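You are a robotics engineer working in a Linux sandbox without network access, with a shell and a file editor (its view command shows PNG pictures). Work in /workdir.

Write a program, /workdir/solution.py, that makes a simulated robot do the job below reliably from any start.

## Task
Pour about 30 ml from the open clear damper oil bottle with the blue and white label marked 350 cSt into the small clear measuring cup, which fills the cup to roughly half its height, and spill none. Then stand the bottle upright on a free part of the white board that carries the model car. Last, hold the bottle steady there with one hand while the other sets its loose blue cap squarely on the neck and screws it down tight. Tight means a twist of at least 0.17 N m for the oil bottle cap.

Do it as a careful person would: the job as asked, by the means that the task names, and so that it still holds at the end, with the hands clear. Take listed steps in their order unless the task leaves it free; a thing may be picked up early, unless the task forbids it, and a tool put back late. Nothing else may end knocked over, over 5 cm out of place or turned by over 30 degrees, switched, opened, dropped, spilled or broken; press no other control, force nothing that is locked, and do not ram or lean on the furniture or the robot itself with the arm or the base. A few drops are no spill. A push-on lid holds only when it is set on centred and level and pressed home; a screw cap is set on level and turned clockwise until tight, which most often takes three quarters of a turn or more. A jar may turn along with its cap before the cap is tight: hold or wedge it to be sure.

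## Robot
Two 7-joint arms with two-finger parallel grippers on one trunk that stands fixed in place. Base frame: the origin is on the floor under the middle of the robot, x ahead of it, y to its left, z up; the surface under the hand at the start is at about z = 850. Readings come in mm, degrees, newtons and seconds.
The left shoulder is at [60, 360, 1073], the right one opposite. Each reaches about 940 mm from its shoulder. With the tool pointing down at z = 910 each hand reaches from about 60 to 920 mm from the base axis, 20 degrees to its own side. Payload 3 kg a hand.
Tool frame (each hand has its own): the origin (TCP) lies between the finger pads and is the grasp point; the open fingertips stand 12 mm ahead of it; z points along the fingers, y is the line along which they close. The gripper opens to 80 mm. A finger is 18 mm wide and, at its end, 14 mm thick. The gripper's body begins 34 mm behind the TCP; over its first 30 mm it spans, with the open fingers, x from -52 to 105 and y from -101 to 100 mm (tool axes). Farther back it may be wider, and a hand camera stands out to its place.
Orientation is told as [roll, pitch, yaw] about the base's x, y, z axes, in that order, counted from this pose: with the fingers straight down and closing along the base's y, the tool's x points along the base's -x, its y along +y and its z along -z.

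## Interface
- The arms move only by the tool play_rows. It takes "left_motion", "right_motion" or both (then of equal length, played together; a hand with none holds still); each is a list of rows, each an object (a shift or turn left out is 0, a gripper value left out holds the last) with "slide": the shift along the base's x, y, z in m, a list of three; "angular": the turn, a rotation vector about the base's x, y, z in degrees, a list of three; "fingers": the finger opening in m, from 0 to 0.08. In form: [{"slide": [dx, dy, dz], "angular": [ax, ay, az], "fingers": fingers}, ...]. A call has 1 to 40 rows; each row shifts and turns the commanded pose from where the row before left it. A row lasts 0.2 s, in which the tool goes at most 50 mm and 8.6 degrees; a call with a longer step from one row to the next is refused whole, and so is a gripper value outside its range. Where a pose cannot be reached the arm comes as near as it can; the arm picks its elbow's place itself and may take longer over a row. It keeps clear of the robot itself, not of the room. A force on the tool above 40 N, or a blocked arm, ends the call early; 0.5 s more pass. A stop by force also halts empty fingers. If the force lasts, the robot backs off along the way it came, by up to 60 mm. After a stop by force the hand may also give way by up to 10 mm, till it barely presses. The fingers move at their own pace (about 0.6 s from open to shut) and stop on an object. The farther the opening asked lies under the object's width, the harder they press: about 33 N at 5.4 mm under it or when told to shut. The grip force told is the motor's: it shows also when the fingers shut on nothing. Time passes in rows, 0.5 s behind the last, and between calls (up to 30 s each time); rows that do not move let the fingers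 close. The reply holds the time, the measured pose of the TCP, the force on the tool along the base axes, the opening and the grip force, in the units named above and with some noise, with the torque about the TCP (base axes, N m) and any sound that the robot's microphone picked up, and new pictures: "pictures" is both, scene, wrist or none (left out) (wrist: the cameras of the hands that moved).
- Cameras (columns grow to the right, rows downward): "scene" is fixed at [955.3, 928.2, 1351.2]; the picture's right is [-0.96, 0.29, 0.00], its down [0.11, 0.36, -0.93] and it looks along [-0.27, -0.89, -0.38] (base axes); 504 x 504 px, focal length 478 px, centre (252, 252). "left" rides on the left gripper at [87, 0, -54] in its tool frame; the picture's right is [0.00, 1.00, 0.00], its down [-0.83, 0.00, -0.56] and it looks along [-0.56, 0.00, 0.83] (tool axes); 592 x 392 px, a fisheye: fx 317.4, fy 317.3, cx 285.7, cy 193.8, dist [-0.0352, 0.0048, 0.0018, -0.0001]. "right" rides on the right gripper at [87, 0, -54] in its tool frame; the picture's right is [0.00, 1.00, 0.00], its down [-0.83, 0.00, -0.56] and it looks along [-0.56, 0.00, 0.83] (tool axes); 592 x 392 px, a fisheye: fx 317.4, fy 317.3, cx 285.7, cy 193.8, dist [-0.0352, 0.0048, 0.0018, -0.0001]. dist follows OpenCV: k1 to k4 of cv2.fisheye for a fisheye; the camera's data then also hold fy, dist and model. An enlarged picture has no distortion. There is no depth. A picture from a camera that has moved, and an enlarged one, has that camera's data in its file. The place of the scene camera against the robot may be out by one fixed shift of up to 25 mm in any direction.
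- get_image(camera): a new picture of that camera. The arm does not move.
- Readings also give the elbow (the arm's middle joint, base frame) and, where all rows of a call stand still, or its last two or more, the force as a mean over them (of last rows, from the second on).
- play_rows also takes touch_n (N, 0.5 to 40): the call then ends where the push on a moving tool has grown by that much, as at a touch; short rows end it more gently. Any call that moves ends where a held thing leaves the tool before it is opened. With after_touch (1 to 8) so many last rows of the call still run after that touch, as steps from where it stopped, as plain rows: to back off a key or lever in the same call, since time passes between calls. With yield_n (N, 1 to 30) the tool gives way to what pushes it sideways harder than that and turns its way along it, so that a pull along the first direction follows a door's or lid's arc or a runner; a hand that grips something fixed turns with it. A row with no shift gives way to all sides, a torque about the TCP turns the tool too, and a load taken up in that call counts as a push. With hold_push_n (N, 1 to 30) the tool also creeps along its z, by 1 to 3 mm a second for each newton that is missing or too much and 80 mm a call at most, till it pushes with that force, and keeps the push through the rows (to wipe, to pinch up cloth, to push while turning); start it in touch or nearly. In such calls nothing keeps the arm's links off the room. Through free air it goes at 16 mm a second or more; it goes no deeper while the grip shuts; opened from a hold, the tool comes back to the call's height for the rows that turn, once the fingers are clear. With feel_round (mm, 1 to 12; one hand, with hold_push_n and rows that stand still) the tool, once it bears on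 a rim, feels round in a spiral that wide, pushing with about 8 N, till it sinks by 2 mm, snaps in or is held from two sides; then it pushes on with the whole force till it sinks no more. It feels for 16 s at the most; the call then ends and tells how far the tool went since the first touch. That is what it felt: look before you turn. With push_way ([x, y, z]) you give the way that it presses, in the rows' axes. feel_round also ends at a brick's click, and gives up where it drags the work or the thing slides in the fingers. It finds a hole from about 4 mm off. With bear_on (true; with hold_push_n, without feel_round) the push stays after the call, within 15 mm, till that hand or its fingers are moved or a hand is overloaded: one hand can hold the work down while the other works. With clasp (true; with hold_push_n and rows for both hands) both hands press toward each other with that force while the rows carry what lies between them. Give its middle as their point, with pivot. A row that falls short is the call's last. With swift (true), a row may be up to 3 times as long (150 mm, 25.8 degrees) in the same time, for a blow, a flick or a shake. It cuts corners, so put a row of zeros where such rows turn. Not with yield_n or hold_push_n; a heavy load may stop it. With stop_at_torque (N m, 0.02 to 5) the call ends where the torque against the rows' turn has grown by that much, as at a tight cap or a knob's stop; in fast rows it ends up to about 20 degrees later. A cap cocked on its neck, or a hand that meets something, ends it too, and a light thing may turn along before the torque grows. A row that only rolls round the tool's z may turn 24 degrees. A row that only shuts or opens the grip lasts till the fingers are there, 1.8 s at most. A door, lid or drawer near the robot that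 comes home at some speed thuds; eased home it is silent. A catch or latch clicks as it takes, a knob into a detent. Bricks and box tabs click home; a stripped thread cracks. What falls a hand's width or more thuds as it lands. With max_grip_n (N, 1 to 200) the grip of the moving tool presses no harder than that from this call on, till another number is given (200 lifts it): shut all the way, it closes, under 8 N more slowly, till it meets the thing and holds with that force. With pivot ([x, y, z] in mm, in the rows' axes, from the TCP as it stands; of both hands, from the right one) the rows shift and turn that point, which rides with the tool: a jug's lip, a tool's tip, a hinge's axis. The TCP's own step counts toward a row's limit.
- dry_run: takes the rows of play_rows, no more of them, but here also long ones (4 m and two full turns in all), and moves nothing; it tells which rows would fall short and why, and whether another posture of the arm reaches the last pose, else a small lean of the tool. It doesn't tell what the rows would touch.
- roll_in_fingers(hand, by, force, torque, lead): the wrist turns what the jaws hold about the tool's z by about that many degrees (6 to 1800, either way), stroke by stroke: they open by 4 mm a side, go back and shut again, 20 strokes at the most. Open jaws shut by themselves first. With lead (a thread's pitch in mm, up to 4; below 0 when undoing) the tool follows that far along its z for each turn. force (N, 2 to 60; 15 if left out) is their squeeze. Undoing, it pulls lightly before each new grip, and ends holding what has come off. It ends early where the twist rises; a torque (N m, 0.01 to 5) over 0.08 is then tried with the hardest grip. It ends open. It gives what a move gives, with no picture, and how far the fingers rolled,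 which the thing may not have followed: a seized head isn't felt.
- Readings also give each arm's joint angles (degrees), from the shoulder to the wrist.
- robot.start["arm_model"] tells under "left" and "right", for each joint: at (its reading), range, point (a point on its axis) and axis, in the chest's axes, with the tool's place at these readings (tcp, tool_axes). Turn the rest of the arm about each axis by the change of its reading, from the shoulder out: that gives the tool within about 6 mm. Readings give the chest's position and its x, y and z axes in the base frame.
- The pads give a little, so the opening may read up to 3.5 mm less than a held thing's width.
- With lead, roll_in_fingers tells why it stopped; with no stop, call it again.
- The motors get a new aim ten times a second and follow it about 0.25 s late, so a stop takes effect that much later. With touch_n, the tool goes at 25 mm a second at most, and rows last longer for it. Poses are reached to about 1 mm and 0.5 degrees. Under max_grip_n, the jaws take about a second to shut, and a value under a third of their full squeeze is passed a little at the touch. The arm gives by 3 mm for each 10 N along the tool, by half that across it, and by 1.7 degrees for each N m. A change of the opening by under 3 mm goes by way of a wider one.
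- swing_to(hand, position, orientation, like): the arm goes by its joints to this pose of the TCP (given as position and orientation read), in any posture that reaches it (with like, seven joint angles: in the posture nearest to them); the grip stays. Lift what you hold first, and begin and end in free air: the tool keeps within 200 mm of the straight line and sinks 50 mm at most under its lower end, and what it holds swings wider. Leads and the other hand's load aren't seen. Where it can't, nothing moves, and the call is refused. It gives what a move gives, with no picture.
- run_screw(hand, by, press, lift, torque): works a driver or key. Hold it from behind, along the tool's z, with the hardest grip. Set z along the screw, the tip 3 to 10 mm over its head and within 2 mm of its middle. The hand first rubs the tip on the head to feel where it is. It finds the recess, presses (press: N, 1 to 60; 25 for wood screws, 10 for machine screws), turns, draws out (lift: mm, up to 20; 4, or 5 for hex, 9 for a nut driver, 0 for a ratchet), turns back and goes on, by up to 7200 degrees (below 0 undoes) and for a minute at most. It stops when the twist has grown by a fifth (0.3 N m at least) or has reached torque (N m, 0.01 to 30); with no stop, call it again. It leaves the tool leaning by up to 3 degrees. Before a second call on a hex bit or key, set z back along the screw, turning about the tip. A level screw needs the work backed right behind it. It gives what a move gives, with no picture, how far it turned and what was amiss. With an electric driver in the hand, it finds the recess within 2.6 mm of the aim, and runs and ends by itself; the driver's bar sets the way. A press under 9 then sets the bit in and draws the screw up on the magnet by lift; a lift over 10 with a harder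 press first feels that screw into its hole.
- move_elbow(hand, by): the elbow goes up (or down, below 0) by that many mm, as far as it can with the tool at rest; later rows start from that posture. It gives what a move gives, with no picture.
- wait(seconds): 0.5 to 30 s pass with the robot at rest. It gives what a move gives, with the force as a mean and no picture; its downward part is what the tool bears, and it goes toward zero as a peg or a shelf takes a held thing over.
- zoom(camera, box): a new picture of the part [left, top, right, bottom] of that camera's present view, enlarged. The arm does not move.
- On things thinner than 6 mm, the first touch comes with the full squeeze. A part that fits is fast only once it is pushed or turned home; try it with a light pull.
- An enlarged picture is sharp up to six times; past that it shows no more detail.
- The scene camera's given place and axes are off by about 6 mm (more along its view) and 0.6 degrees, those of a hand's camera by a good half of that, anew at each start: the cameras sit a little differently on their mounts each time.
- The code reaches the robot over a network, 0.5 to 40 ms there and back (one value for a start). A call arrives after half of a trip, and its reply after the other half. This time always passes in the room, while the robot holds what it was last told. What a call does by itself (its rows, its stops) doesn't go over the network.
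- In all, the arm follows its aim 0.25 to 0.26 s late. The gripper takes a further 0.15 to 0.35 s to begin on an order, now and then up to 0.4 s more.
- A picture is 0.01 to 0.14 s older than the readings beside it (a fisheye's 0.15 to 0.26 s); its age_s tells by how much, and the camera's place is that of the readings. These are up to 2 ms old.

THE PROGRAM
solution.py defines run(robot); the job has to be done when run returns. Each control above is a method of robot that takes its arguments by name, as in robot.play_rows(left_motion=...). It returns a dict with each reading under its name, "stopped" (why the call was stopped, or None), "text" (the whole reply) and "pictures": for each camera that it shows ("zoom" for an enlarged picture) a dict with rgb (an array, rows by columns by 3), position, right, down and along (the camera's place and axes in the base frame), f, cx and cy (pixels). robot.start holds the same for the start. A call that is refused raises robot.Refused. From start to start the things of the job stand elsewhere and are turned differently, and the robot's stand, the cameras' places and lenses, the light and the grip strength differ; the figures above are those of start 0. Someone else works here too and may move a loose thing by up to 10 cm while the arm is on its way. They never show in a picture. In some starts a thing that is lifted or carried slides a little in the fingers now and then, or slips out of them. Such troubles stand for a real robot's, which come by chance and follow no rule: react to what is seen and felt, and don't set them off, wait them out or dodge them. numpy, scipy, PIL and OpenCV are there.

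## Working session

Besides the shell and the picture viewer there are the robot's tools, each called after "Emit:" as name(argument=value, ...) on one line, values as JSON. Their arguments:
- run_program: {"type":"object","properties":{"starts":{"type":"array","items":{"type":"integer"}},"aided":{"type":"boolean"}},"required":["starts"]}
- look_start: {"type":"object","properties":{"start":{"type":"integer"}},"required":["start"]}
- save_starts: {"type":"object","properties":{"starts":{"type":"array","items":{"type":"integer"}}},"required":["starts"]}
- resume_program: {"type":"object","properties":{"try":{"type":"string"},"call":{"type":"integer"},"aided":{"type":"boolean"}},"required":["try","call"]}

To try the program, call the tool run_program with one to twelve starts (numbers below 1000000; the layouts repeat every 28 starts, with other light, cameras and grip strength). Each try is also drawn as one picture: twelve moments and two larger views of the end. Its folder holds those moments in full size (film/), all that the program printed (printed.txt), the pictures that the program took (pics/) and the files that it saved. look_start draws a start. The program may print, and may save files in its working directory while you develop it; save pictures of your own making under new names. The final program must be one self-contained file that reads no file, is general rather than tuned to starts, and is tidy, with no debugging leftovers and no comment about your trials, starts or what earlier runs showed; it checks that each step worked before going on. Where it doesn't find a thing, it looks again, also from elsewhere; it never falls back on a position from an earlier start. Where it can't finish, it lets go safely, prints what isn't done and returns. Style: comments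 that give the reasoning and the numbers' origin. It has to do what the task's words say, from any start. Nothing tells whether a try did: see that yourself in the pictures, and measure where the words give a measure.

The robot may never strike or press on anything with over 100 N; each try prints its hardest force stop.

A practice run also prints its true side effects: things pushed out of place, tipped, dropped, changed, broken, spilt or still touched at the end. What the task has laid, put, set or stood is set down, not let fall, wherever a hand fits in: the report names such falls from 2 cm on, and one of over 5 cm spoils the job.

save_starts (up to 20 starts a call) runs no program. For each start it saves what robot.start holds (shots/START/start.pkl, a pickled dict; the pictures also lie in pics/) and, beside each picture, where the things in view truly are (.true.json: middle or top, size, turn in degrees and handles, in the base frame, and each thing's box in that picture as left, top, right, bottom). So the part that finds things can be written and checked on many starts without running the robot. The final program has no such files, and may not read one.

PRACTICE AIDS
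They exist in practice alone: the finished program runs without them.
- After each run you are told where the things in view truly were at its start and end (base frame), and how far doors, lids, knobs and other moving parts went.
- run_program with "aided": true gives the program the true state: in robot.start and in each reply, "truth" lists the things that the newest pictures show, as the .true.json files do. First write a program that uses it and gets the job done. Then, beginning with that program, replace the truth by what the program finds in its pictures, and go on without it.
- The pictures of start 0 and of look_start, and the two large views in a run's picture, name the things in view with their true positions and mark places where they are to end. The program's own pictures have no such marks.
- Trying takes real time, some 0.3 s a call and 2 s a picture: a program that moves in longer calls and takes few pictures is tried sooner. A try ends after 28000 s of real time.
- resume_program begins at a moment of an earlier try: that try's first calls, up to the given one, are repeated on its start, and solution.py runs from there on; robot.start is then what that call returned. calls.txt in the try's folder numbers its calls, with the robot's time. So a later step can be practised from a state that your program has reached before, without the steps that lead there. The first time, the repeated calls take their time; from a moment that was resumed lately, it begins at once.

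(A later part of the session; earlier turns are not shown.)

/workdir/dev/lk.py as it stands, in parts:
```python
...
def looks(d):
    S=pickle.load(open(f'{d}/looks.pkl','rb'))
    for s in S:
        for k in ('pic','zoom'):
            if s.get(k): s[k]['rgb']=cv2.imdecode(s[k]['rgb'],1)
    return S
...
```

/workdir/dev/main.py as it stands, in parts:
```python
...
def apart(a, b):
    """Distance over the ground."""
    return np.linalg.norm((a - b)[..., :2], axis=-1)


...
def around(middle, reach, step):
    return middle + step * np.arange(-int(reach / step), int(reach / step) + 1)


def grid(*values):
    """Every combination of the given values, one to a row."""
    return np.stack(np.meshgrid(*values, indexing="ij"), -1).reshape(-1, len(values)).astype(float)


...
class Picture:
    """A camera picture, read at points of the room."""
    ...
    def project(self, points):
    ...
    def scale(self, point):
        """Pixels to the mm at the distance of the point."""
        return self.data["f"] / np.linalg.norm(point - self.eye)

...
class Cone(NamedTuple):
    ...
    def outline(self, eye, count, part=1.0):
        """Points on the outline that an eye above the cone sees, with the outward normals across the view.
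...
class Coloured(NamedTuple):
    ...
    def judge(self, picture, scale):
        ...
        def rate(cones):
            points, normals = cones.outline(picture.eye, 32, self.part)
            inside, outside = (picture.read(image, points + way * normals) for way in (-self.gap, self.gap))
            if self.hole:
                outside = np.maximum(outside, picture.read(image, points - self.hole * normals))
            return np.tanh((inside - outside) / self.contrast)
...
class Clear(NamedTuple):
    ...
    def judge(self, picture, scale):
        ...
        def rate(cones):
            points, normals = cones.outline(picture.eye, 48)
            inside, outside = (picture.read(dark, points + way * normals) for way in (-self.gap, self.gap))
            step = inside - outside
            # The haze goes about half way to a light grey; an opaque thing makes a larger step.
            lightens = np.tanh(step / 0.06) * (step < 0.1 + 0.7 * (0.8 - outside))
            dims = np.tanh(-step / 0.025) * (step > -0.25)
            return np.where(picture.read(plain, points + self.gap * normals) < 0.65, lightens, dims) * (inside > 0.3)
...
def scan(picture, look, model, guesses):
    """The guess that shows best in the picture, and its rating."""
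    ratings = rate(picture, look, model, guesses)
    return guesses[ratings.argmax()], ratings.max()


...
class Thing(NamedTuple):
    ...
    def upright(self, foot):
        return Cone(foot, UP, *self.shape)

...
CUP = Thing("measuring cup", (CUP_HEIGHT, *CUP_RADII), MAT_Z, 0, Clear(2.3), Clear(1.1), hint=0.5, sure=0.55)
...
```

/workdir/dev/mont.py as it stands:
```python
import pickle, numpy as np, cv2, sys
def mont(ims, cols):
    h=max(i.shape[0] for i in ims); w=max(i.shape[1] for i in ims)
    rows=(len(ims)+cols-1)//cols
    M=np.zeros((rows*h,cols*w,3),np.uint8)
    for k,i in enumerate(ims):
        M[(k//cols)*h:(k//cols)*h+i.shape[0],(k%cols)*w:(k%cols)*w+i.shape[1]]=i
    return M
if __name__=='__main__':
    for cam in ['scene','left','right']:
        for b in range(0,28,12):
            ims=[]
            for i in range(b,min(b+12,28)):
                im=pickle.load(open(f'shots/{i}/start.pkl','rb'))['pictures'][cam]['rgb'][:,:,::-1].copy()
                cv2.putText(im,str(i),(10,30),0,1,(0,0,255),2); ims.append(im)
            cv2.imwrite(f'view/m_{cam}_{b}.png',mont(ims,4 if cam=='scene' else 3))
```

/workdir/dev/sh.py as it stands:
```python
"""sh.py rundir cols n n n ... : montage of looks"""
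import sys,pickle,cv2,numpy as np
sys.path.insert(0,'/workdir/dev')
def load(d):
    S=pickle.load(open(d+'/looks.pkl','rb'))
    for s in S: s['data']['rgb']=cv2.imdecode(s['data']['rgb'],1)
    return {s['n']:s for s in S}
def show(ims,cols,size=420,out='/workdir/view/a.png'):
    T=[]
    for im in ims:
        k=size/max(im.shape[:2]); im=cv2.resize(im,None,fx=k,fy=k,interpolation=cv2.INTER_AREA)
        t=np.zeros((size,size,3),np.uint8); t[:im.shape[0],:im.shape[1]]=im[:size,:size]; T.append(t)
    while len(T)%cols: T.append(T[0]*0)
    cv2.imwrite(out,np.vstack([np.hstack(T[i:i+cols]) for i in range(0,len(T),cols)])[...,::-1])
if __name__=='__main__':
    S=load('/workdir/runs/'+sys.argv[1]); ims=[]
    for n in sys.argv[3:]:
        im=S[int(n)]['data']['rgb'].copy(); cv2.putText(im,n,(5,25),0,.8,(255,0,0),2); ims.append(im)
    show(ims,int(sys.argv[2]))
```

Emit:
run_program(starts=[8,9,11,13,23,24,25,26], aided=true)

```text
start 8: the program ran to its end; ended at 212 s after 167 calls; force stops 0; side effects: none; picture: runs/020_start8/film.png
truly, at the start (base frame, mm): damper oil bottle middle [417.0, 188.0, 905.0], turned 70.0 degrees; measuring cup middle [660.0, 360.0, 882.0], turned -102.0 degrees; set-up board middle [858.0, 50.0, 860.0], turned -90.0 degrees; wheel hub middle [699.0, 4.0, 904.0], turned to 0.0 degrees (shut 0.0, open 360.0); pinion gear middle [721.0, 17.0, 907.0], turned to -0.0 degrees (shut 0.0, open 360.0); oil bottle cap middle [630.0, -170.0, 861.0], turned -90.0 degrees; rear axle middle [699.0, 42.0, 904.0], turned to 0.0 degrees (shut 0.0, open 360.0); spur gear middle [710.0, -254.0, 859.0], turned -90.0 degrees; parts tray middle [710.0, -280.0, 863.0], turned -90.0 degrees; model car chassis middle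 [823.0, 50.0, 918.0], turned -90.0 degrees; plus battery lead middle [803.0, 78.0, 914.0]; spur gear middle [710.0, -304.0, 859.0], turned -90.0 degrees; car stand middle [790.0, 56.0, 877.0], turned -90.0 degrees; tie rod middle [884.0, 33.0, 914.0], turned to -0.0 degrees (shut -15.0, open 15.0); tie rod middle [868.0, 71.0, 916.0], turned to 0.0 degrees (shut -15.0, open 15.0); battery pack middle [700.0, 470.0, 862.0], turned -83.0 degrees
truly, at the end (base frame, mm): damper oil bottle middle [677.0, -66.0, 922.0], turned 14.0 degrees; measuring cup middle [660.0, 360.0, 882.0], turned -102.0 degrees; set-up board middle [858.0, 50.0, 860.0], turned -90.0 degrees; oil bottle cap middle [677.0, -66.0, 973.0], turned 57.0 degrees; wheel hub middle [699.0, 4.0, 904.0], turned to 0.0 degrees (shut 0.0, open 360.0); pinion gear middle [721.0, 17.0, 907.0], turned to -0.0 degrees (shut 0.0, open 360.0); rear axle middle [699.0, 42.0, 904.0], turned to 0.0 degrees (shut 0.0, open 360.0); spur gear middle [710.0, -254.0, 859.0], turned -90.0 degrees; parts tray middle [710.0, -280.0, 863.0], turned -90.0 degrees; plus battery plug middle [772.0, 85.0, 913.0], turned -69.0 degrees; model car chassis middle [823.0, 50.0, 918.0], turned -90.0 degrees; plus battery lead middle [803.0, 78.0, 914.0]; minus battery lead middle [801.0, 69.0, 903.0]; car stand middle [790.0, 56.0, 877.0], turned -90.0 degrees; spur gear middle [710.0, -304.0, 859.0], turned -90.0 degrees; tie rod middle [884.0, 33.0, 914.0], turned to -0.0 degrees (shut -15.0, open 15.0)
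truly, parts that move: wheel hub turns from 0 (shut) to 360 (open) degrees: 0 at the start, 0 to 0 on the way, 0 at the end; pinion gear turns from 0 (shut) to 360 (open) degrees: -0 at the start, -0 to -0 on the way, -0 at the end; rear axle turns from 0 (shut) to 360 (open) degrees: 0 at the start, 0 to 0 on the way, 0 at the end; tie rod turns from -15 (shut) to 15 (open) degrees: -0 at the start, -0 to -0 on the way, -0 at the end; tie rod turns from -15 (shut) to 15 (open) degrees: 0 at the start, 0 to 0 on the way, 0 at the end; lap timer reset key slides from 0 (shut) to 1 (open) mm: -0 at the start, -0 to -0 on the way, -0 at the end; steering knuckle turns from -8 (shut) to 95 (open) degrees: 0 at the start, 0 to 0 on the way, 0 at the end; tie rod turns from -15 (shut) to 15 (open) degrees: 0 at the start, 0 to 0 on the way, -0 at the end
Poured about 31 ml.
The bottle stands on the board.
The cap is tight at 0.32 N m.

start 9: the program ran to its end; ended at 210 s after 168 calls; force stops 0; side effects: none; picture: runs/020_start9/film.png
truly, at the start (base frame, mm): damper oil bottle middle [382.0, 76.0, 905.0], turned -22.0 degrees; measuring cup middle [656.0, 329.0, 882.0], turned -53.0 degrees; set-up board middle [858.0, 100.0, 860.0], turned -90.0 degrees; oil bottle cap middle [630.0, -120.0, 861.0], turned -90.0 degrees; spur gear middle [710.0, -204.0, 859.0], turned -90.0 degrees; parts tray middle [710.0, -230.0, 863.0], turned -90.0 degrees; spur gear middle [710.0, -254.0, 859.0], turned -90.0 degrees; dusting brush middle [688.0, -394.0, 858.0], turned -20.0 degrees; wheel hub middle [699.0, 54.0, 904.0], turned to 0.0 degrees (shut 0.0, open 360.0); rear axle middle [699.0, 92.0, 904.0], turned to 0.0 degrees (shut 0.0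, open 360.0); pinion gear middle [721.0, 67.0, 907.0], turned to -0.0 degrees (shut 0.0, open 360.0); hex driver middle [865.0, -326.0, 938.0], turned -90.0 degrees; hex driver middle [865.0, -362.0, 938.0], turned -90.0 degrees; nut driver middle [906.0, -166.0, 862.0], turned 65.0 degrees; plus battery lead middle [803.0, 128.0, 914.0]; cleaning swab middle [765.0, 352.0, 855.0], turned -22.0 degrees
truly, at the end (base frame, mm): damper oil bottle middle [683.0, -13.0, 922.0], turned -34.0 degrees; measuring cup middle [656.0, 329.0, 882.0], turned -53.0 degrees; set-up board middle [858.0, 100.0, 860.0], turned -90.0 degrees; oil bottle cap middle [683.0, -13.0, 973.0], turned 56.0 degrees; wheel hub middle [699.0, 54.0, 904.0], turned to 0.0 degrees (shut 0.0, open 360.0); pinion gear middle [721.0, 67.0, 907.0], turned to -0.0 degrees (shut 0.0, open 360.0); rear axle middle [699.0, 92.0, 904.0], turned to 0.0 degrees (shut 0.0, open 360.0); spur gear middle [710.0, -204.0, 859.0], turned -90.0 degrees; parts tray middle [710.0, -230.0, 863.0], turned -90.0 degrees; plus battery plug middle [772.0, 135.0, 913.0], turned -69.0 degrees; model car chassis middle [823.0, 100.0, 918.0], turned -90.0 degrees; plus battery lead middle [803.0, 128.0, 914.0]; car stand middle [790.0, 106.0, 877.0], turned -90.0 degrees; minus battery lead middle [801.0, 119.0, 903.0]; spur gear middle [710.0, -254.0, 859.0], turned -90.0 degrees; tie rod middle [885.0, 83.0, 914.0], turned to -0.0 degrees (shut -15.0, open 15.0)
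truly, parts that move: wheel hub turns from 0 (shut) to 360 (open) degrees: 0 at the start, 0 to 0 on the way, 0 at the end; rear axle turns from 0 (shut) to 360 (open) degrees: 0 at the start, 0 to 0 on the way, 0 at the end; pinion gear turns from 0 (shut) to 360 (open) degrees: -0 at the start, -0 to -0 on the way, -0 at the end; tie rod turns from -15 (shut) to 15 (open) degrees: 0 at the start, 0 to 0 on the way, -0 at the end; tie rod turns from -15 (shut) to 15 (open) degrees: -0 at the start, -0 to -0 on the way, -0 at the end; tie rod turns from -15 (shut) to 15 (open) degrees: 0 at the start, 0 to 0 on the way, 0 at the end; stub axle turns from 0 (shut) to 360 (open) degrees: -0 at the start, -0 to -0 on the way, -0 at the end
Poured about 29 ml.
The bottle stands on the board.
The cap is tight at 0.27 N m.

start 11: the program ran to its end; ended at 223 s after 175 calls; force stops 0; side effects: none; picture: runs/020_start11/film.png
truly, at the start (base frame, mm): damper oil bottle middle [460.0, -14.0, 905.0], turned 57.0 degrees; measuring cup middle [652.0, 371.0, 882.0], turned 6.0 degrees; set-up board middle [858.0, 100.0, 860.0], turned -90.0 degrees; oil bottle cap middle [630.0, -120.0, 861.0], turned -90.0 degrees; rear axle middle [699.0, 92.0, 904.0], turned to 0.0 degrees (shut 0.0, open 360.0); pinion gear middle [721.0, 67.0, 907.0], turned to -0.0 degrees (shut 0.0, open 360.0); wheel hub middle [699.0, 54.0, 904.0], turned to 0.0 degrees (shut 0.0, open 360.0); plus battery lead middle [803.0, 128.0, 914.0]; cleaning swab middle [765.0, 352.0, 855.0], turned -22.0 degrees; minus battery lead middle [801.0, 119.0, 903.0]; spur gear middle [710.0, -204.0, 859.0], turned -90.0 degrees; parts tray middle [710.0, -230.0, 863.0],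 turned -90.0 degrees; model car chassis middle [823.0, 100.0, 918.0], turned -90.0 degrees; spur gear middle [710.0, -254.0, 859.0], turned -90.0 degrees; gear grease lid middle [842.0, 206.0, 884.0], turned -87.0 degrees; jar holder middle [842.0, 206.0, 879.0], turned -108.0 degrees
truly, at the end (base frame, mm): damper oil bottle middle [679.0, -15.0, 922.0], turned 56.0 degrees; measuring cup middle [652.0, 371.0, 882.0], turned 6.0 degrees; set-up board middle [858.0, 100.0, 860.0], turned -90.0 degrees; oil bottle cap middle [679.0, -15.0, 973.0], turned 53.0 degrees; wheel hub middle [699.0, 54.0, 904.0], turned to 0.0 degrees (shut 0.0, open 360.0); pinion gear middle [721.0, 67.0, 907.0], turned to -0.0 degrees (shut 0.0, open 360.0); rear axle middle [699.0, 92.0, 904.0], turned to 0.0 degrees (shut 0.0, open 360.0); spur gear middle [710.0, -204.0, 859.0], turned -90.0 degrees; parts tray middle [710.0, -230.0, 863.0], turned -90.0 degrees; plus battery plug middle [772.0, 135.0, 913.0], turned -69.0 degrees; model car chassis middle [823.0, 100.0, 918.0], turned -90.0 degrees; car stand middle [790.0, 106.0, 877.0], turned -90.0 degrees; plus battery lead middle [803.0, 128.0, 914.0]; minus battery lead middle [801.0, 119.0, 903.0]; minus battery plug middle [779.0, 130.0, 891.0], turned -127.0 degrees; spur gear middle [710.0, -254.0, 859.0], turned -90.0 degrees
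truly, parts that move: rear axle turns from 0 (shut) to 360 (open) degrees: 0 at the start, 0 to 0 on the way, 0 at the end; pinion gear turns from 0 (shut) to 360 (open) degrees: -0 at the start, -0 to -0 on the way, -0 at the end; wheel hub turns from 0 (shut) to 360 (open) degrees: 0 at the start, 0 to 0 on the way, 0 at the end; tie rod turns from -15 (shut) to 15 (open) degrees: 0 at the start, 0 to 0 on the way, -0 at the end; tie rod turns from -15 (shut) to 15 (open) degrees: 0 at the start, 0 to 0 on the way, 0 at the end; tie rod turns from -15 (shut) to 15 (open) degrees: -0 at the start, -0 to -0 on the way, -0 at the end; car power switch slides from 0 (shut) to 4 (open) mm: 0 at the start, 0 to 0 on the way, 0 at the end; stub axle turns from 0 (shut) to 360 (open) degrees: -0 at the start, -0 to -0 on the way, -0 at the end
Poured about 31 ml.
The bottle stands on the board.
The cap is tight at 0.31 N m.

start 13: the program ran to its end; ended at 218 s after 166 calls; force stops 0; side effects: none; picture: runs/020_start13/film.png
truly, at the start (base frame, mm): damper oil bottle middle [396.0, -22.0, 905.0], turned 39.0 degrees; measuring cup middle [628.0, 402.0, 882.0], turned -172.0 degrees; set-up board middle [858.0, 50.0, 860.0], turned -90.0 degrees; oil bottle cap middle [630.0, -170.0, 861.0], turned -90.0 degrees; spur gear middle [710.0, -254.0, 859.0], turned -90.0 degrees; parts tray middle [710.0, -280.0, 863.0], turned -90.0 degrees; spur gear middle [710.0, -304.0, 859.0], turned -90.0 degrees; wheel hub middle [699.0, 4.0, 904.0], turned to 0.0 degrees (shut 0.0, open 360.0); rear axle middle [699.0, 42.0, 904.0], turned to 0.0 degrees (shut 0.0, open 360.0); battery pack middle [700.0, 470.0, 862.0], turned -83.0 degrees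; cleaning swab middle [765.0, 302.0, 855.0], turned -22.0 degrees; battery pack middle [768.0, 425.0, 862.0], turned -86.0 degrees; dusting brush middle [688.0, -444.0, 858.0], turned -20.0 degrees; plus battery lead middle [803.0, 78.0, 914.0]
truly, at the end (base frame, mm): damper oil bottle middle [681.0, -68.0, 922.0], turned 31.0 degrees; measuring cup middle [628.0, 402.0, 882.0], turned -172.0 degrees; set-up board middle [858.0, 50.0, 860.0], turned -90.0 degrees; oil bottle cap middle [681.0, -68.0, 973.0], turned 60.0 degrees; wheel hub middle [699.0, 4.0, 904.0], turned to 0.0 degrees (shut 0.0, open 360.0); pinion gear middle [721.0, 17.0, 907.0], turned to -0.0 degrees (shut 0.0, open 360.0); rear axle middle [699.0, 42.0, 904.0], turned to 0.0 degrees (shut 0.0, open 360.0); spur gear middle [710.0, -254.0, 859.0], turned -90.0 degrees; parts tray middle [710.0, -280.0, 863.0], turned -90.0 degrees; plus battery plug middle [772.0, 85.0, 913.0], turned -69.0 degrees; model car chassis middle [823.0, 50.0, 918.0], turned -90.0 degrees; car stand middle [790.0, 56.0, 877.0], turned -90.0 degrees; plus battery lead middle [803.0, 78.0, 914.0]; minus battery lead middle [801.0, 69.0, 903.0]; spur gear middle [710.0, -304.0, 859.0], turned -90.0 degrees; tie rod middle [884.0, 33.0, 914.0], turned to -0.0 degrees (shut -15.0, open 15.0)
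truly, parts that move: wheel hub turns from 0 (shut) to 360 (open) degrees: 0 at the start, 0 to 0 on the way, 0 at the end; rear axle turns from 0 (shut) to 360 (open) degrees: 0 at the start, 0 to 0 on the way, 0 at the end; lap timer reset key slides from 0 (shut) to 1 (open) mm: -0 at the start, -0 to -0 on the way, -0 at the end; pinion gear turns from 0 (shut) to 360 (open) degrees: -0 at the start, -0 to -0 on the way, -0 at the end; lap timer start key slides from 0 (shut) to 1 (open) mm: -0 at the start, -0 to -0 on the way, -0 at the end; steering knuckle turns from -8 (shut) to 95 (open) degrees: 0 at the start, 0 to 0 on the way, 0 at the end; tie rod turns from -15 (shut) to 15 (open) degrees: -0 at the start, -0 to -0 on the way, -0 at the end; stub axle turns from 0 (shut) to 360 (open) degrees: -0 at the start, -0 to -0 on the way, -0 at the end
Poured about 30 ml.
The bottle stands on the board.
The cap is tight at 0.28 N m.

start 23: the program ran to its end; ended at 208 s after 161 calls; force stops 0; side effects: none; picture: runs/020_start23/film.png
truly, at the start (base frame, mm): damper oil bottle middle [475.0, 165.0, 905.0], turned -132.0 degrees; measuring cup middle [702.0, 271.0, 882.0], turned -87.0 degrees; set-up board middle [908.0, 50.0, 860.0], turned -90.0 degrees; oil bottle cap middle [680.0, -170.0, 861.0], turned -90.0 degrees; wheel hub middle [749.0, 4.0, 904.0], turned to 0.0 degrees (shut 0.0, open 360.0); battery pack middle [750.0, 470.0, 862.0], turned -83.0 degrees; rear axle middle [749.0, 42.0, 904.0], turned to 0.0 degrees (shut 0.0, open 360.0); cleaning swab middle [815.0, 302.0, 855.0], turned -22.0 degrees; battery pack middle [818.0, 425.0, 862.0], turned -86.0 degrees
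truly, at the end (base frame, mm): damper oil bottle middle [734.0, -67.0, 922.0], turned -180.0 degrees; measuring cup middle [702.0, 271.0, 882.0], turned -87.0 degrees; set-up board middle [908.0, 50.0, 860.0], turned -90.0 degrees; oil bottle cap middle [734.0, -67.0, 973.0], turned 60.0 degrees; wheel hub middle [749.0, 4.0, 904.0], turned to 0.0 degrees (shut 0.0, open 360.0); pinion gear middle [771.0, 17.0, 907.0], turned to -0.0 degrees (shut 0.0, open 360.0); rear axle middle [749.0, 42.0, 904.0], turned to 0.0 degrees (shut 0.0, open 360.0); spur gear middle [760.0, -254.0, 859.0], turned -90.0 degrees; parts tray middle [760.0, -280.0, 863.0], turned -90.0 degrees; plus battery plug middle [822.0, 85.0, 913.0], turned -69.0 degrees; model car chassis middle [873.0, 50.0, 918.0], turned -90.0 degrees; car stand middle [840.0, 56.0, 877.0], turned -90.0 degrees; plus battery lead middle [853.0, 78.0, 914.0]; minus battery lead middle [851.0, 69.0, 903.0]; spur gear middle [760.0, -304.0, 859.0], turned -90.0 degrees; tie rod middle [934.0, 33.0, 914.0], turned to -0.0 degrees (shut -15.0, open 15.0)
truly, parts that move: wheel hub turns from 0 (shut) to 360 (open) degrees: 0 at the start, 0 to 0 on the way, 0 at the end; rear axle turns from 0 (shut) to 360 (open) degrees: 0 at the start, 0 to 0 on the way, 0 at the end; pinion gear turns from 0 (shut) to 360 (open) degrees: -0 at the start, -0 to -0 on the way, -0 at the end; tie rod turns from -15 (shut) to 15 (open) degrees: 0 at the start, 0 to 0 on the way, -0 at the end; steering knuckle turns from -8 (shut) to 95 (open) degrees: 0 at the start, 0 to 0 on the way, 0 at the end; stub axle turns from 0 (shut) to 360 (open) degrees: -0 at the start, -0 to -0 on the way, -0 at the end; tie rod turns from -15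 (shut) to 15 (open) degrees: -0 at the start, -0 to -0 on the way, -0 at the end; tie rod turns from -15 (shut) to 15 (open) degrees: 0 at the start, 0 to 0 on the way, 0 at the end
Poured about 29 ml.
The bottle stands on the board.
The cap is tight at 0.30 N m.

start 24: the program ran to its end; ended at 209 s after 162 calls; force stops 0; side effects: none; picture: runs/020_start24/film.png
truly, at the start (base frame, mm): damper oil bottle middle [473.0, -45.0, 905.0], turned 45.0 degrees; measuring cup middle [628.0, 373.0, 882.0], turned 137.0 degrees; set-up board middle [858.0, 50.0, 860.0], turned -90.0 degrees; oil bottle cap middle [630.0, -170.0, 861.0], turned -90.0 degrees; spur gear middle [710.0, -254.0, 859.0], turned -90.0 degrees; wheel hub middle [699.0, 4.0, 904.0], turned to 0.0 degrees (shut 0.0, open 360.0); parts tray middle [710.0, -280.0, 863.0], turned -90.0 degrees; pinion gear middle [721.0, 17.0, 907.0], turned to -0.0 degrees (shut 0.0, open 360.0); spur gear middle [710.0, -304.0, 859.0], turned -90.0 degrees; rear axle middle [699.0, 42.0, 904.0], turned to 0.0 degrees (shut 0.0, open 360.0); cleaning swab middle [765.0, 302.0, 855.0], turned -22.0 degrees; nut driver middle [906.0, -216.0, 862.0], turned 65.0 degrees; battery pack middle [700.0, 470.0, 862.0], turned -83.0 degrees; model car chassis middle [823.0, 50.0, 918.0], turned -90.0 degrees; hex driver middle [865.0, -376.0, 938.0], turned -90.0 degrees; plus battery lead middle [803.0, 78.0, 914.0]
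truly, at the end (base frame, mm): damper oil bottle middle [680.0, -68.0, 922.0], turned 40.0 degrees; measuring cup middle [628.0, 373.0, 882.0], turned 137.0 degrees; set-up board middle [858.0, 50.0, 860.0], turned -90.0 degrees; oil bottle cap middle [680.0, -68.0, 973.0], turned 63.0 degrees; wheel hub middle [699.0, 4.0, 904.0], turned to 0.0 degrees (shut 0.0, open 360.0); pinion gear middle [721.0, 17.0, 907.0], turned to -0.0 degrees (shut 0.0, open 360.0); rear axle middle [699.0, 42.0, 904.0], turned to 0.0 degrees (shut 0.0, open 360.0); spur gear middle [710.0, -254.0, 859.0], turned -90.0 degrees; parts tray middle [710.0, -280.0, 863.0], turned -90.0 degrees; plus battery plug middle [772.0, 85.0, 913.0], turned -69.0 degrees; model car chassis middle [823.0, 50.0, 918.0], turned -90.0 degrees; car stand middle [790.0, 56.0, 877.0], turned -90.0 degrees; spur gear middle [710.0, -304.0, 859.0], turned -90.0 degrees; plus battery lead middle [803.0, 78.0, 914.0]; minus battery lead middle [801.0, 69.0, 903.0]; tie rod middle [884.0, 33.0, 914.0], turned to -0.0 degrees (shut -15.0, open 15.0)
truly, parts that move: wheel hub turns from 0 (shut) to 360 (open) degrees: 0 at the start, 0 to 0 on the way, 0 at the end; pinion gear turns from 0 (shut) to 360 (open) degrees: -0 at the start, -0 to -0 on the way, -0 at the end; rear axle turns from 0 (shut) to 360 (open) degrees: 0 at the start, 0 to 0 on the way, 0 at the end; lap timer reset key slides from 0 (shut) to 1 (open) mm: -0 at the start, -0 to -0 on the way, -0 at the end; tie rod turns from -15 (shut) to 15 (open) degrees: 0 at the start, 0 to 0 on the way, 0 at the end; tie rod turns from -15 (shut) to 15 (open) degrees: -0 at the start, -0 to -0 on the way, -0 at the end; steering knuckle turns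 from -8 (shut) to 95 (open) degrees: 0 at the start, 0 to 0 on the way, 0 at the end; tie rod turns from -15 (shut) to 15 (open) degrees: 0 at the start, 0 to 0 on the way, -0 at the end
Poured about 31 ml.
The bottle stands on the board.
The cap is tight at 0.26 N m.

start 25: the program ran to its end; ended at 72 s after 62 calls; force stops 0; side effects: none; picture: runs/020_start25/film.png
truly, at the start (base frame, mm): damper oil bottle middle [532.0, 174.0, 905.0], turned -130.0 degrees; measuring cup middle [648.0, 236.0, 882.0], turned -178.0 degrees; set-up board middle [858.0, 50.0, 860.0], turned -90.0 degrees; oil bottle cap middle [630.0, -170.0, 861.0], turned -90.0 degrees; wheel hub middle [699.0, 4.0, 904.0], turned to 0.0 degrees (shut 0.0, open 360.0); spur gear middle [710.0, -254.0, 859.0], turned -90.0 degrees; parts tray middle [710.0, -280.0, 863.0], turned -90.0 degrees; pinion gear middle [721.0, 17.0, 907.0], turned to -0.0 degrees (shut 0.0, open 360.0); spur gear middle [710.0, -304.0, 859.0], turned -90.0 degrees; rear axle middle [699.0, 42.0, 904.0], turned to 0.0 degrees (shut 0.0, open 360.0); battery pack middle [700.0, 470.0, 862.0], turned -83.0 degrees; plus battery plug middle [772.0, 85.0, 913.0], turned -69.0 degrees; model car chassis middle [823.0, 50.0, 918.0], turned -90.0 degrees; cleaning swab middle [765.0, 302.0, 855.0], turned -22.0 degrees; minus battery lead middle [801.0, 69.0, 903.0]; plus battery lead middle [803.0, 78.0, 914.0]
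truly, at the end (base frame, mm): damper oil bottle middle [531.0, 175.0, 905.0], turned -130.0 degrees; measuring cup middle [648.0, 236.0, 882.0], turned -178.0 degrees; set-up board middle [858.0, 50.0, 860.0], turned -90.0 degrees; rear axle middle [699.0, 42.0, 904.0], turned to 0.0 degrees (shut 0.0, open 360.0); wheel hub middle [699.0, 4.0, 904.0], turned to 0.0 degrees (shut 0.0, open 360.0); plus battery plug middle [772.0, 85.0, 913.0], turned -69.0 degrees; oil bottle cap middle [630.0, -170.0, 861.0], turned -90.0 degrees; car stand middle [790.0, 56.0, 877.0], turned -90.0 degrees; minus battery lead middle [801.0, 69.0, 903.0]; plus battery lead middle [803.0, 78.0, 914.0]; model car chassis middle [823.0, 50.0, 918.0], turned -90.0 degrees; cleaning swab middle [765.0, 302.0, 855.0], turned -22.0 degrees; gear grease lid middle [842.0, 156.0, 884.0], turned -87.0 degrees; gear grease jar middle [842.0, 156.0, 877.0], turned -87.0 degrees; jar holder middle [842.0, 156.0, 879.0], turned -108.0 degrees; tie rod middle [868.0, 71.0, 916.0], turned to 0.0 degrees (shut -15.0, open 15.0)
truly, parts that move: wheel hub turns from 0 (shut) to 360 (open) degrees: 0 at the start, 0 to 0 on the way, 0 at the end; pinion gear turns from 0 (shut) to 360 (open) degrees: -0 at the start, -0 to -0 on the way, -0 at the end; rear axle turns from 0 (shut) to 360 (open) degrees: 0 at the start, 0 to 0 on the way, 0 at the end; transmitter power switch slides from 0 (shut) to 10 (open) mm: 0 at the start, 0 to 0 on the way, 0 at the end; lap timer reset key slides from 0 (shut) to 1 (open) mm: -0 at the start, -0 to -0 on the way, -0 at the end; tie rod turns from -15 (shut) to 15 (open) degrees: 0 at the start, 0 to 0 on the way, 0 at the end
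Stopped: the left hand can't go on with the bottle. Not done: pouring the oil, standing the bottle on the board, capping the bottle.

start 26: the program ran to its end; ended at 210 s after 160 calls; force stops 0; side effects: none; picture: runs/020_start26/film.png
truly, at the start (base frame, mm): damper oil bottle middle [517.0, -117.0, 905.0], turned -66.0 degrees; measuring cup middle [641.0, 255.0, 882.0], turned 22.0 degrees; set-up board middle [858.0, 0.0, 860.0], turned -90.0 degrees; oil bottle cap middle [630.0, -220.0, 861.0], turned -90.0 degrees; spur gear middle [710.0, -304.0, 859.0], turned -90.0 degrees; parts tray middle [710.0, -330.0, 863.0], turned -90.0 degrees; spur gear middle [710.0, -354.0, 859.0], turned -90.0 degrees; cleaning swab middle [765.0, 252.0, 855.0], turned -22.0 degrees; battery pack middle [700.0, 420.0, 862.0], turned -83.0 degrees; battery pack middle [768.0, 375.0, 862.0], turned -86.0 degrees; dusting brush middle [688.0, -494.0, 858.0], turned -20.0 degrees; wheel hub middle [699.0, -46.0, 904.0], turned to 0.0 degrees (shut 0.0, open 360.0); rear axle middle [699.0, -8.0, 904.0], turned to 0.0 degrees (shut 0.0, open 360.0); plus battery lead middle [803.0, 28.0, 914.0]; gear grease lid middle [842.0, 106.0, 884.0], turned -87.0 degrees; pinion gear middle [721.0, -33.0, 907.0], turned to -0.0 degrees (shut 0.0, open 360.0)
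truly, at the end (base frame, mm): damper oil bottle middle [680.0, -117.0, 922.0], turned -60.0 degrees; measuring cup middle [641.0, 255.0, 882.0], turned 22.0 degrees; set-up board middle [858.0, 0.0, 860.0], turned -90.0 degrees; oil bottle cap middle [680.0, -117.0, 973.0], turned 62.0 degrees; wheel hub middle [699.0, -46.0, 904.0], turned to 0.0 degrees (shut 0.0, open 360.0); pinion gear middle [721.0, -33.0, 907.0], turned to -0.0 degrees (shut 0.0, open 360.0); rear axle middle [699.0, -8.0, 904.0], turned to 0.0 degrees (shut 0.0, open 360.0); spur gear middle [710.0, -304.0, 859.0], turned -90.0 degrees; parts tray middle [710.0, -330.0, 863.0], turned -90.0 degrees; plus battery plug middle [772.0, 35.0, 913.0], turned -69.0 degrees; model car chassis middle [823.0, 0.0, 918.0], turned -90.0 degrees; car stand middle [790.0, 6.0, 877.0], turned -90.0 degrees; plus battery lead middle [803.0, 28.0, 914.0]; minus battery plug middle [779.0, 30.0, 891.0], turned -127.0 degrees; minus battery lead middle [801.0, 19.0, 903.0]; spur gear middle [710.0, -354.0, 859.0], turned -90.0 degrees
truly, parts that move: wheel hub turns from 0 (shut) to 360 (open) degrees: 0 at the start, 0 to 0 on the way, 0 at the end; rear axle turns from 0 (shut) to 360 (open) degrees: 0 at the start, 0 to 0 on the way, 0 at the end; pinion gear turns from 0 (shut) to 360 (open) degrees: -0 at the start, -0 to -0 on the way, -0 at the end; lap timer reset key slides from 0 (shut) to 1 (open) mm: -0 at the start, -0 to -0 on the way, -0 at the end; transmitter steering wheel turns from 0 (shut) to 35 (open) degrees: 0 at the start, 0 to 0 on the way, 0 at the end; lap timer start key slides from 0 (shut) to 1 (open) mm: -0 at the start, -0 to -0 on the way, -0 at the end; transmitter power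 switch slides from 0 (shut) to 10 (open) mm: 0 at the start, 0 to 0 on the way, 0 at the end; tie rod turns from -15 (shut) to 15 (open) degrees: 0 at the start, 0 to 0 on the way, -0 at the end
Poured about 29 ml.
The bottle stands on the board.
The cap is tight at 0.28 N m.
```

```bash
cd /workdir; python dev/dg.py '020*' | cut -c1-420; sed -n '20,200p' runs/020_start25/log.txt | grep -v '   [=@]' | cut -c1-330
```

```text
020_start11 cup0.97 bottle0.84 held bottle0.93 cap0.94 held cap0.84 shift [ 0.9 -0.7 -3. ] [-5.5 -1.3  4. ] maxF 6
    oil None 6.09 14.2 22.8 28.1 30.0 twist 0.18 0.25 0.24 0.31 spot [678. -14. 867.] h20.1
    134:cap dz-12.3 d[0.4 0.3]; 35:SLIP bottle [12.8  0.1  3.   1.7]
020_start13 cup0.78 bottle0.85 held bottle0.93 cap0.93 held cap0.87 shift [ 0.1  2.4 -1.1] [ 2.7  0.3 -4.9] maxF 5
    oil None 6.34 14.5 24.5 27.2 28.9 twist 0.2 0.22 0.25 0.28 spot [680. -68. 867.] h20.2
    124:cap dz-3.0 d[1.1 0.7]; 125:capFEEL dz-12.3 d[-0.   0.1]
020_start23 cup0.79 bottle0.83 held bottle0.94 cap0.91 held cap0.86 shift [-3.5 -4.   3.2] [ 5.7 -1.9 -6.8] maxF 5
    oil None 8.51 16.7 24.4 28.3 twist 0.2 0.21 0.25 0.3 spot [734. -66. 867.] h20.1
    120:cap dz-13.1 d[0.3 0.1]; 100:SLIP bottle [-2.9 -0.3 -0.3 -0.1]
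020_start24 cup0.85 bottle0.86 held bottle0.93 cap0.91 held cap0.84 shift [-1.7  1.2  0.5] [-0.5 -2.  -0. ] maxF 8
    oil None 5.37 14.1 23.9 27.6 29.6 twist 0.2 0.2 0.26 spot [680. -66. 867.] h20.3
    124:cap dz-12.4 d[-0.3 -0.2]
020_start25 cup0.62 bottle0.88 held bottle0.96 shift [-1.1 -2.8  3.2] maxF 2
    oil twist
    
020_start26 cup0.82 bottle0.82 held bottle0.92 cap0.93 held cap0.86 shift [-5.6 -0.1  1.6] [-2.3 -0.8  1.4] maxF 9
    oil None 6.17 14.2 23.0 28.4 twist 0.18 0.2 0.24 0.28 spot [ 680. -116.  867.] h20.1
    119:cap dz-12.4 d[ 0.2 -0. ]
020_start8 cup0.85 bottle0.85 held bottle0.93 cap0.91 held cap0.85 shift [0.6 4.1 0.3] [-1.2 -2.5 -1.1] maxF 5
    oil None 5.37 18.1 25.6 26.8 29.5 twist 0.2 0.21 0.25 0.32 spot [680. -66. 867.] h20.1
    125:cap dz-3.2 d[-0.6  1.3]; 126:capFEEL dz-12.5 d[-0.4 -0. ]
020_start9 cup0.66 bottle0.88 held bottle0.93 cap0.92 held cap0.89 shift [ 3.6 -2.  -2.5] [ 2.9 -3.  -1.3] maxF 7
    oil None 8.46 18.1 25.9 27.4 27.4 28.4 twist 0.21 0.2 0.27 spot [682. -14. 867.] h20.1
    130:cap dz-12.6 d[0.9 0.9]; 108:SLIP bottle [-1.3  0.2  2.6  0.3]; 110:SLIP bottle [-4.   0.   0.3  0. ]
22 play_ l reach_for_bottle<take_bottle t 30.5 [532.1, 173.1, 913.1] F [-0.1, 0.3, 0.1] T [0.02, 0.01, -0.02] Lz -0.02 o 80.2 0.0  
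23 play_ l lift_bottle<take_bottle t 32.3 [532.0, 173.0, 913.1] F [0.7, 0.0, -0.1] T [-0.04, 0.01, -0.03] Lz -0.03 o 36.2 19.9  
24 play_ l lift_bottle<take_bottle t 34.1 [531.5, 173.7, 937.5] F [0.3, 0.6, -1.3] T [-0.01, 0.0, 0.03] Lz 0.03 o 36.2 20.1  
26 play_ l lift_bottle<take_bottle t 36.5 [531.3, 173.5, 1040.0] F [0.1, 0.4, -0.6] T [0.04, 0.02, -0.02] Lz -0.02 o 36.2 20.0  
28 play_ l carry<pour t 37.6 [542.4, 182.6, 1044.0] F [0.2, -1.2, -1.5] T [0.0, -0.02, -0.05] Lz -0.05 o 36.2 19.7  
30 play_ l carry<see_cup_ahead t 41.9 [548.7, 185.9, 988.9] F [0.8, 1.1, 0.0] T [0.0, 0.04, -0.02] Lz -0.02 o 36.2 19.4  
34 play_ l carry<see_cup_ahead t 44.6 [451.1, 150.4, 988.0] F [-0.5, 0.0, -1.4] T [0.01, -0.02, 0.0] Lz 0.0 o 36.2 20.5  
38 play_ l carry<see_cup_ahead t 47.4 [349.4, 132.6, 987.7] F [0.0, 0.7, -0.6] T [0.02, -0.01, 0.0] Lz 0.0 o 36.2 18.9  
42 play_ l carry<see_cup_ahead t 49.8 [281.5, 132.7, 988.7] F [-0.4, -0.5, -1.0] T [0.0, 0.04, 0.04] Lz 0.04 o 36.2 19.9  ["left hand out of reach, approached as far as the arm can: row 6 (row 6: the arm would meet the robot's body; short by 8.0 mm and 1.0 degrees)"]
44 play_ l carry<see_cup_ahead t 50.7 [281.6, 132.7, 988.6] F [-0.4, -0.1, -0.9] T [0.01, -0.02, 0.02] Lz 0.02 o 36.2 20.3  ["left hand out of reach, approached as far as the arm can: row 1 (row 1: the arm would meet the robot's body; short by 6.0 mm and 1.0 degrees)"]
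46 play_ l let_go t 54.0 [281.6, 132.8, 1040.3] F [0.7, -0.4, 0.5] T [0.02, 0.05, -0.01] Lz -0.01 o 36.2 19.9  
47 play_ l let_go t 57.9 [531.5, 173.5, 1039.7] F [0.5, 0.3, -0.5] T [-0.01, -0.03, -0.01] Lz -0.01 o 36.2 19.9  
49 play_ l set_bottle_down<let_go t 61.0 [531.0, 173.6, 926.3] F [-0.3, 0.7, -0.2] T [0.0, 0.0, -0.01] Lz -0.01 o 36.2 20.0  
50 play_ l set_bottle_down<let_go t 63.2 [531.0, 174.0, 913.2] F [0.4, 0.3, 0.8] T [-0.01, -0.03, 0.01] Lz 0.01 o 36.2 19.9 STOP stopped in row 9 (left hand): the force on the tool changed by as much as was asked; the c 
51 play_ l set_bottle_down<let_go t 64.3 [531.0, 174.0, 913.2] F [0.1, 0.1, -1.0] T [-0.05, 0.01, 0.01] Lz 0.01 o 44.4 0.0  
54 play_ l leave_bottle<let_go t 65.2 [531.0, 174.0, 913.2] F [0.4, 0.4, -0.1] T [-0.03, 0.03, 0.0] Lz 0.0 o 44.4 0.1  
57 play_ l leave_bottle<let_go t 66.3 [531.0, 174.0, 913.1] F [-0.2, -0.5, 0.5] T [0.01, 0.02, 0.0] Lz 0.0 o 44.4 0.1  
58 play_ l leave_bottle<let_go t 67.4 [530.9, 174.0, 913.1] F [0.3, -0.4, -0.7] T [0.0, -0.01, -0.01] Lz -0.01 o 54.1 0.1  
61 play_ l leave_bottle<let_go t 68.5 [530.9, 174.0, 913.1] F [0.3, 0.1, 0.0] T [0.0, 0.0, -0.02] Lz -0.02 o 54.1 0.1  
62 play_ l leave_bottle<let_go t 71.8 [470.3, 107.5, 948.3] F [-0.2, -0.9, 0.1] T [0.03, 0.01, 0.0] Lz 0.0 o 54.1 0.0  
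```

```bash
cd /workdir; grep '= .* cup' runs/020_start25/log.txt | cut -c1-130; python - <<'E'
import sys; sys.path.insert(0,'dev')
from sh import *
S=load('runs/020_start25')
show([S[n]['data']['rgb'] for n in (4,32,33,36,37,41)],3)
E
```

```text
   = 4 cup [649.9 235.3 853. ] rating 0.75 err [ 1.9 -0.7  0. ]
   = 33 cup [556.2 185.5 853. ] rating 0.64 err [-91.8 -50.5   0. ]
   = 37 cup [458.6 153.6 853. ] rating 0.72 err [-189.4  -82.4    0. ]
   = 41 cup [357.9 135.6 853. ] rating 0.62 err [-290.1 -100.4    0. ]
```

View /workdir/view/a.png

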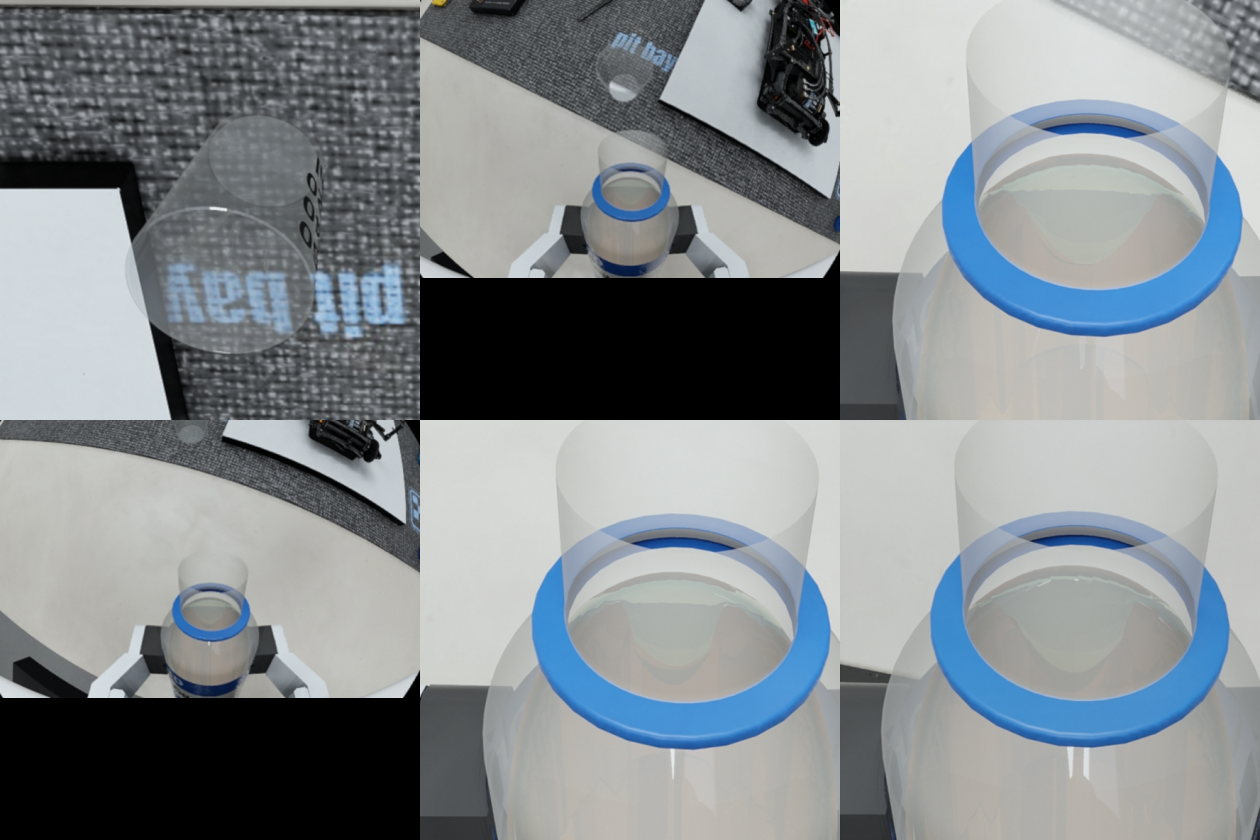

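```bash
cd /workdir; cat dev/lk.py; cat > dev/ds.py <<'E'
"""dataset of (run, tag, wide data, zoom data, pose, shift, truth)"""
import sys,glob,pickle,cv2,numpy as np
sys.path.insert(0,'/workdir/dev')
def dec(c): return c and {**c,'rgb':cv2.imdecode(c['rgb'],1) if c['rgb'].ndim<3 else c['rgb']}
def items(globs,want):
    for d in [d for g in globs for d in sorted(glob.glob('/workdir/runs/'+g))]:
        try: S=pickle.load(open(d+'/looks.pkl','rb'))
        except Exception: continue
        name=d.split('/')[-1]
        if S and 'tag' in S[0]:
            for s in S:
                if want(s['tag']): yield name,s['tag'],dec(s['pic']),dec(s['zoom']),s['pose'],None,s['truth']
        else:
            for i,s in enumerate(S):
                if s['kind']=='pic' and want(s['who']):
                    z=S[i+1] if i+1<len(S) and S[i+1]['kind']=='zoom' else None
                    yield name,f"{s['n']}{s['who']}",dec(s['data']),z and dec(z['data']),s['pose'],s['shift'],s['truth']
E
cat > dev/u4.py <<'E'
import sys; sys.path.insert(0,'dev')
from ds import *
from main import *
np.set_printoptions(precision=2,suppress=True,linewidth=200)
def chans(p):
    r,g,b=np.moveaxis(p.data['rgb'].astype(np.float32)/255,-1,0)
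    k=np.median(b)/np.median(r)
    return {'grey':(r+g+b)/3,'red':r,'r-':r-0.4*np.maximum(b/k-r,0)}
R={}
for name,tag,w,z,pose,shift,T in items(['013*','016*','017*','018*','019*','020*'],lambda t:t in('tilt50','survey2') or t.startswith(('see_cup_ahead','take_bottle'))):
    if z is None or ('take_bottle' in tag and not tag.startswith('3')) or T['cup']['tilt']>5: continue
    c=np.array([*T['cup']['centre'][:2],853.]); sh=0 if shift is None else pose[1]@shift
    held='50' in tag or 'ahead' in tag
    if held: w={**w,'rgb':w['rgb'][:200]}
    p=Picture(w,sh); q=Picture(z,sh); o=[]
    if held and apart(c,pose[0])>170: continue
    pl=grid(around(c[0],120 if held else 300,3),around(c[1],120 if held else 300,3),[853.])
    cp,cq=chans(p),chans(q)
    for k in cp:
        p.grey=cp[k]; p.white=max(np.percentile(p.grey,98),.7); q.grey=cq[k]; q.white=max(np.percentile(q.grey,98),.7)
        r=rate(p,CUP.far_look,CUP.upright,pl); d=apart(pl,c)
        f,rz=scan(q,CUP.close_look,CUP.upright,grid(around(c[0],12,1),around(c[1],12,1),[853.]))
        o+=[r[d<14].max(),r[d>30].max(),rz]
    R.setdefault(held,[]).append(o)
    if min(o[0]-o[1]-.1,o[2]-.75)<0: print(name,tag[:14],c[:2],np.array(o))
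for k,v in R.items(): v=np.array(v); print(k,len(v),'\n mean',v.mean(0),'\n min ',v.min(0),'\n max ',v.max(0))
E
time python dev/u4.py
```

```text
import sys,pickle,cv2,numpy as np
sys.path.insert(0,'dev')
from mont import mont
def looks(d):
    S=pickle.load(open(f'{d}/looks.pkl','rb'))
    for s in S:
        for k in ('pic','zoom'):
            if s.get(k): s[k]['rgb']=cv2.imdecode(s[k]['rgb'],1)
    return S
if __name__=='__main__':
    out,cols,kind,tags=sys.argv[1],int(sys.argv[2]),sys.argv[3],sys.argv[4].split(',')
    ims=[]
    for d in sys.argv[5:]:
        for s in looks(d):
            if s['tag'] in tags and s.get(kind):
                im=s[kind]['rgb'][:,:,::-1].copy(); cv2.putText(im,d.split('/')[-1]+' '+s['tag'],(5,18),0,.6,(0,0,255),2); ims.append(im)
    cv2.imwrite(f'view/{out}.png',mont(ims,cols))
013_start7 survey2 [623. 231.] [0.63 0.49 0.69 0.67 0.48 0.71 0.72 0.45 0.74]
016_start4 tilt50 [663. 309.] [0.78 0.37 0.56 0.79 0.37 0.56 0.79 0.37 0.57]
016_start9 survey2 [656. 329.] [0.75 0.51 0.66 0.74 0.51 0.65 0.74 0.51 0.68]
017_start20 tilt50 [670. 356.] [0.87 0.43 0.75 0.87 0.43 0.72 0.87 0.43 0.72]
019_start7 3take_bottle<p [623. 231.] [0.75 0.54 0.71 0.68 0.57 0.74 0.72 0.47 0.76]
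020_start23 3take_bottle<p [702. 271.] [0.7  0.63 0.88 0.67 0.6  0.88 0.68 0.58 0.88]
020_start25 3take_bottle<p [648. 236.] [0.74 0.65 0.74 0.75 0.62 0.72 0.76 0.62 0.73]
020_start25 32see_cup_ahea [648. 236.] [0.65 0.34 0.   0.73 0.34 0.   0.79 0.34 0.  ]
020_start9 3take_bottle<p [656. 329.] [0.77 0.54 0.66 0.76 0.54 0.67 0.76 0.5  0.69]
020_start9 32see_cup_ahea [656. 329.] [0.85 0.32 0.74 0.86 0.32 0.76 0.88 0.32 0.8 ]
False 35 
 mean [0.86 0.59 0.88 0.85 0.58 0.88 0.85 0.57 0.89] 
 min  [0.63 0.49 0.66 0.67 0.48 0.65 0.68 0.45 0.68] 
 max  [0.97 0.75 0.98 0.98 0.72 0.98 0.98 0.72 0.98]
True 35 
 mean [0.9  0.36 0.86 0.9  0.35 0.86 0.91 0.34 0.87] 
 min  [0.65 0.27 0.   0.73 0.25 0.   0.79 0.24 0.  ] 
 max  [0.98 0.44 0.98 0.98 0.44 0.98 0.98 0.44 0.98]
real	1m13.469s
user	1m11.482s
sys	0m1.189s
```

```bash
cd /workdir; cat > dev/u5.py <<'E'
import sys; sys.path.insert(0,'dev')
from ds import *
from sh import show
from main import *
ims=[]
for g,t in ('016_start4','tilt50'),('019_start4','see_cup_ahead'),('020_start9','take_bottle'),('020_start9','see_cup_ahead'),('017_start20','tilt50'),('017_start22','tilt50'):
    for name,tag,w,z,pose,shift,T in items([g],lambda x:x.startswith(t)):
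        c=np.array([*T['cup']['centre'][:2],853.]); q=Picture(z,0 if shift is None else pose[1]@shift)
        f,rz=scan(q,CUP.close_look,CUP.upright,grid(around(c[0],16,1),around(c[1],16,1),[853.]))
        im=z['rgb'].copy(); print(name,f-c,rz)
        r=CUP.close_look.judge(q,q.scale(f))(CUP.upright(f[None]))[0]
        for (u,v),k in zip(q.project(CUP.upright(f).outline(q.eye,48)[0]),r): cv2.circle(im,(int(u),int(v)),3,(0,255,0) if k>.5 else (255,255,0) if k>0 else (255,0,0),-1)
        ims.append(im); break
show(ims,3)
E
python dev/u5.py
```

```text
016_start4 [2. 2. 0.] 0.55971926
019_start4 [0. 0. 0.] 0.9274357
020_start9 [3. 3. 0.] 0.6605111
020_start9 [ 2. -1.  0.] 0.739917
017_start20 [2. 4. 0.] 0.74560744
017_start22 [-6. -2.  0.] 0.7786813
```

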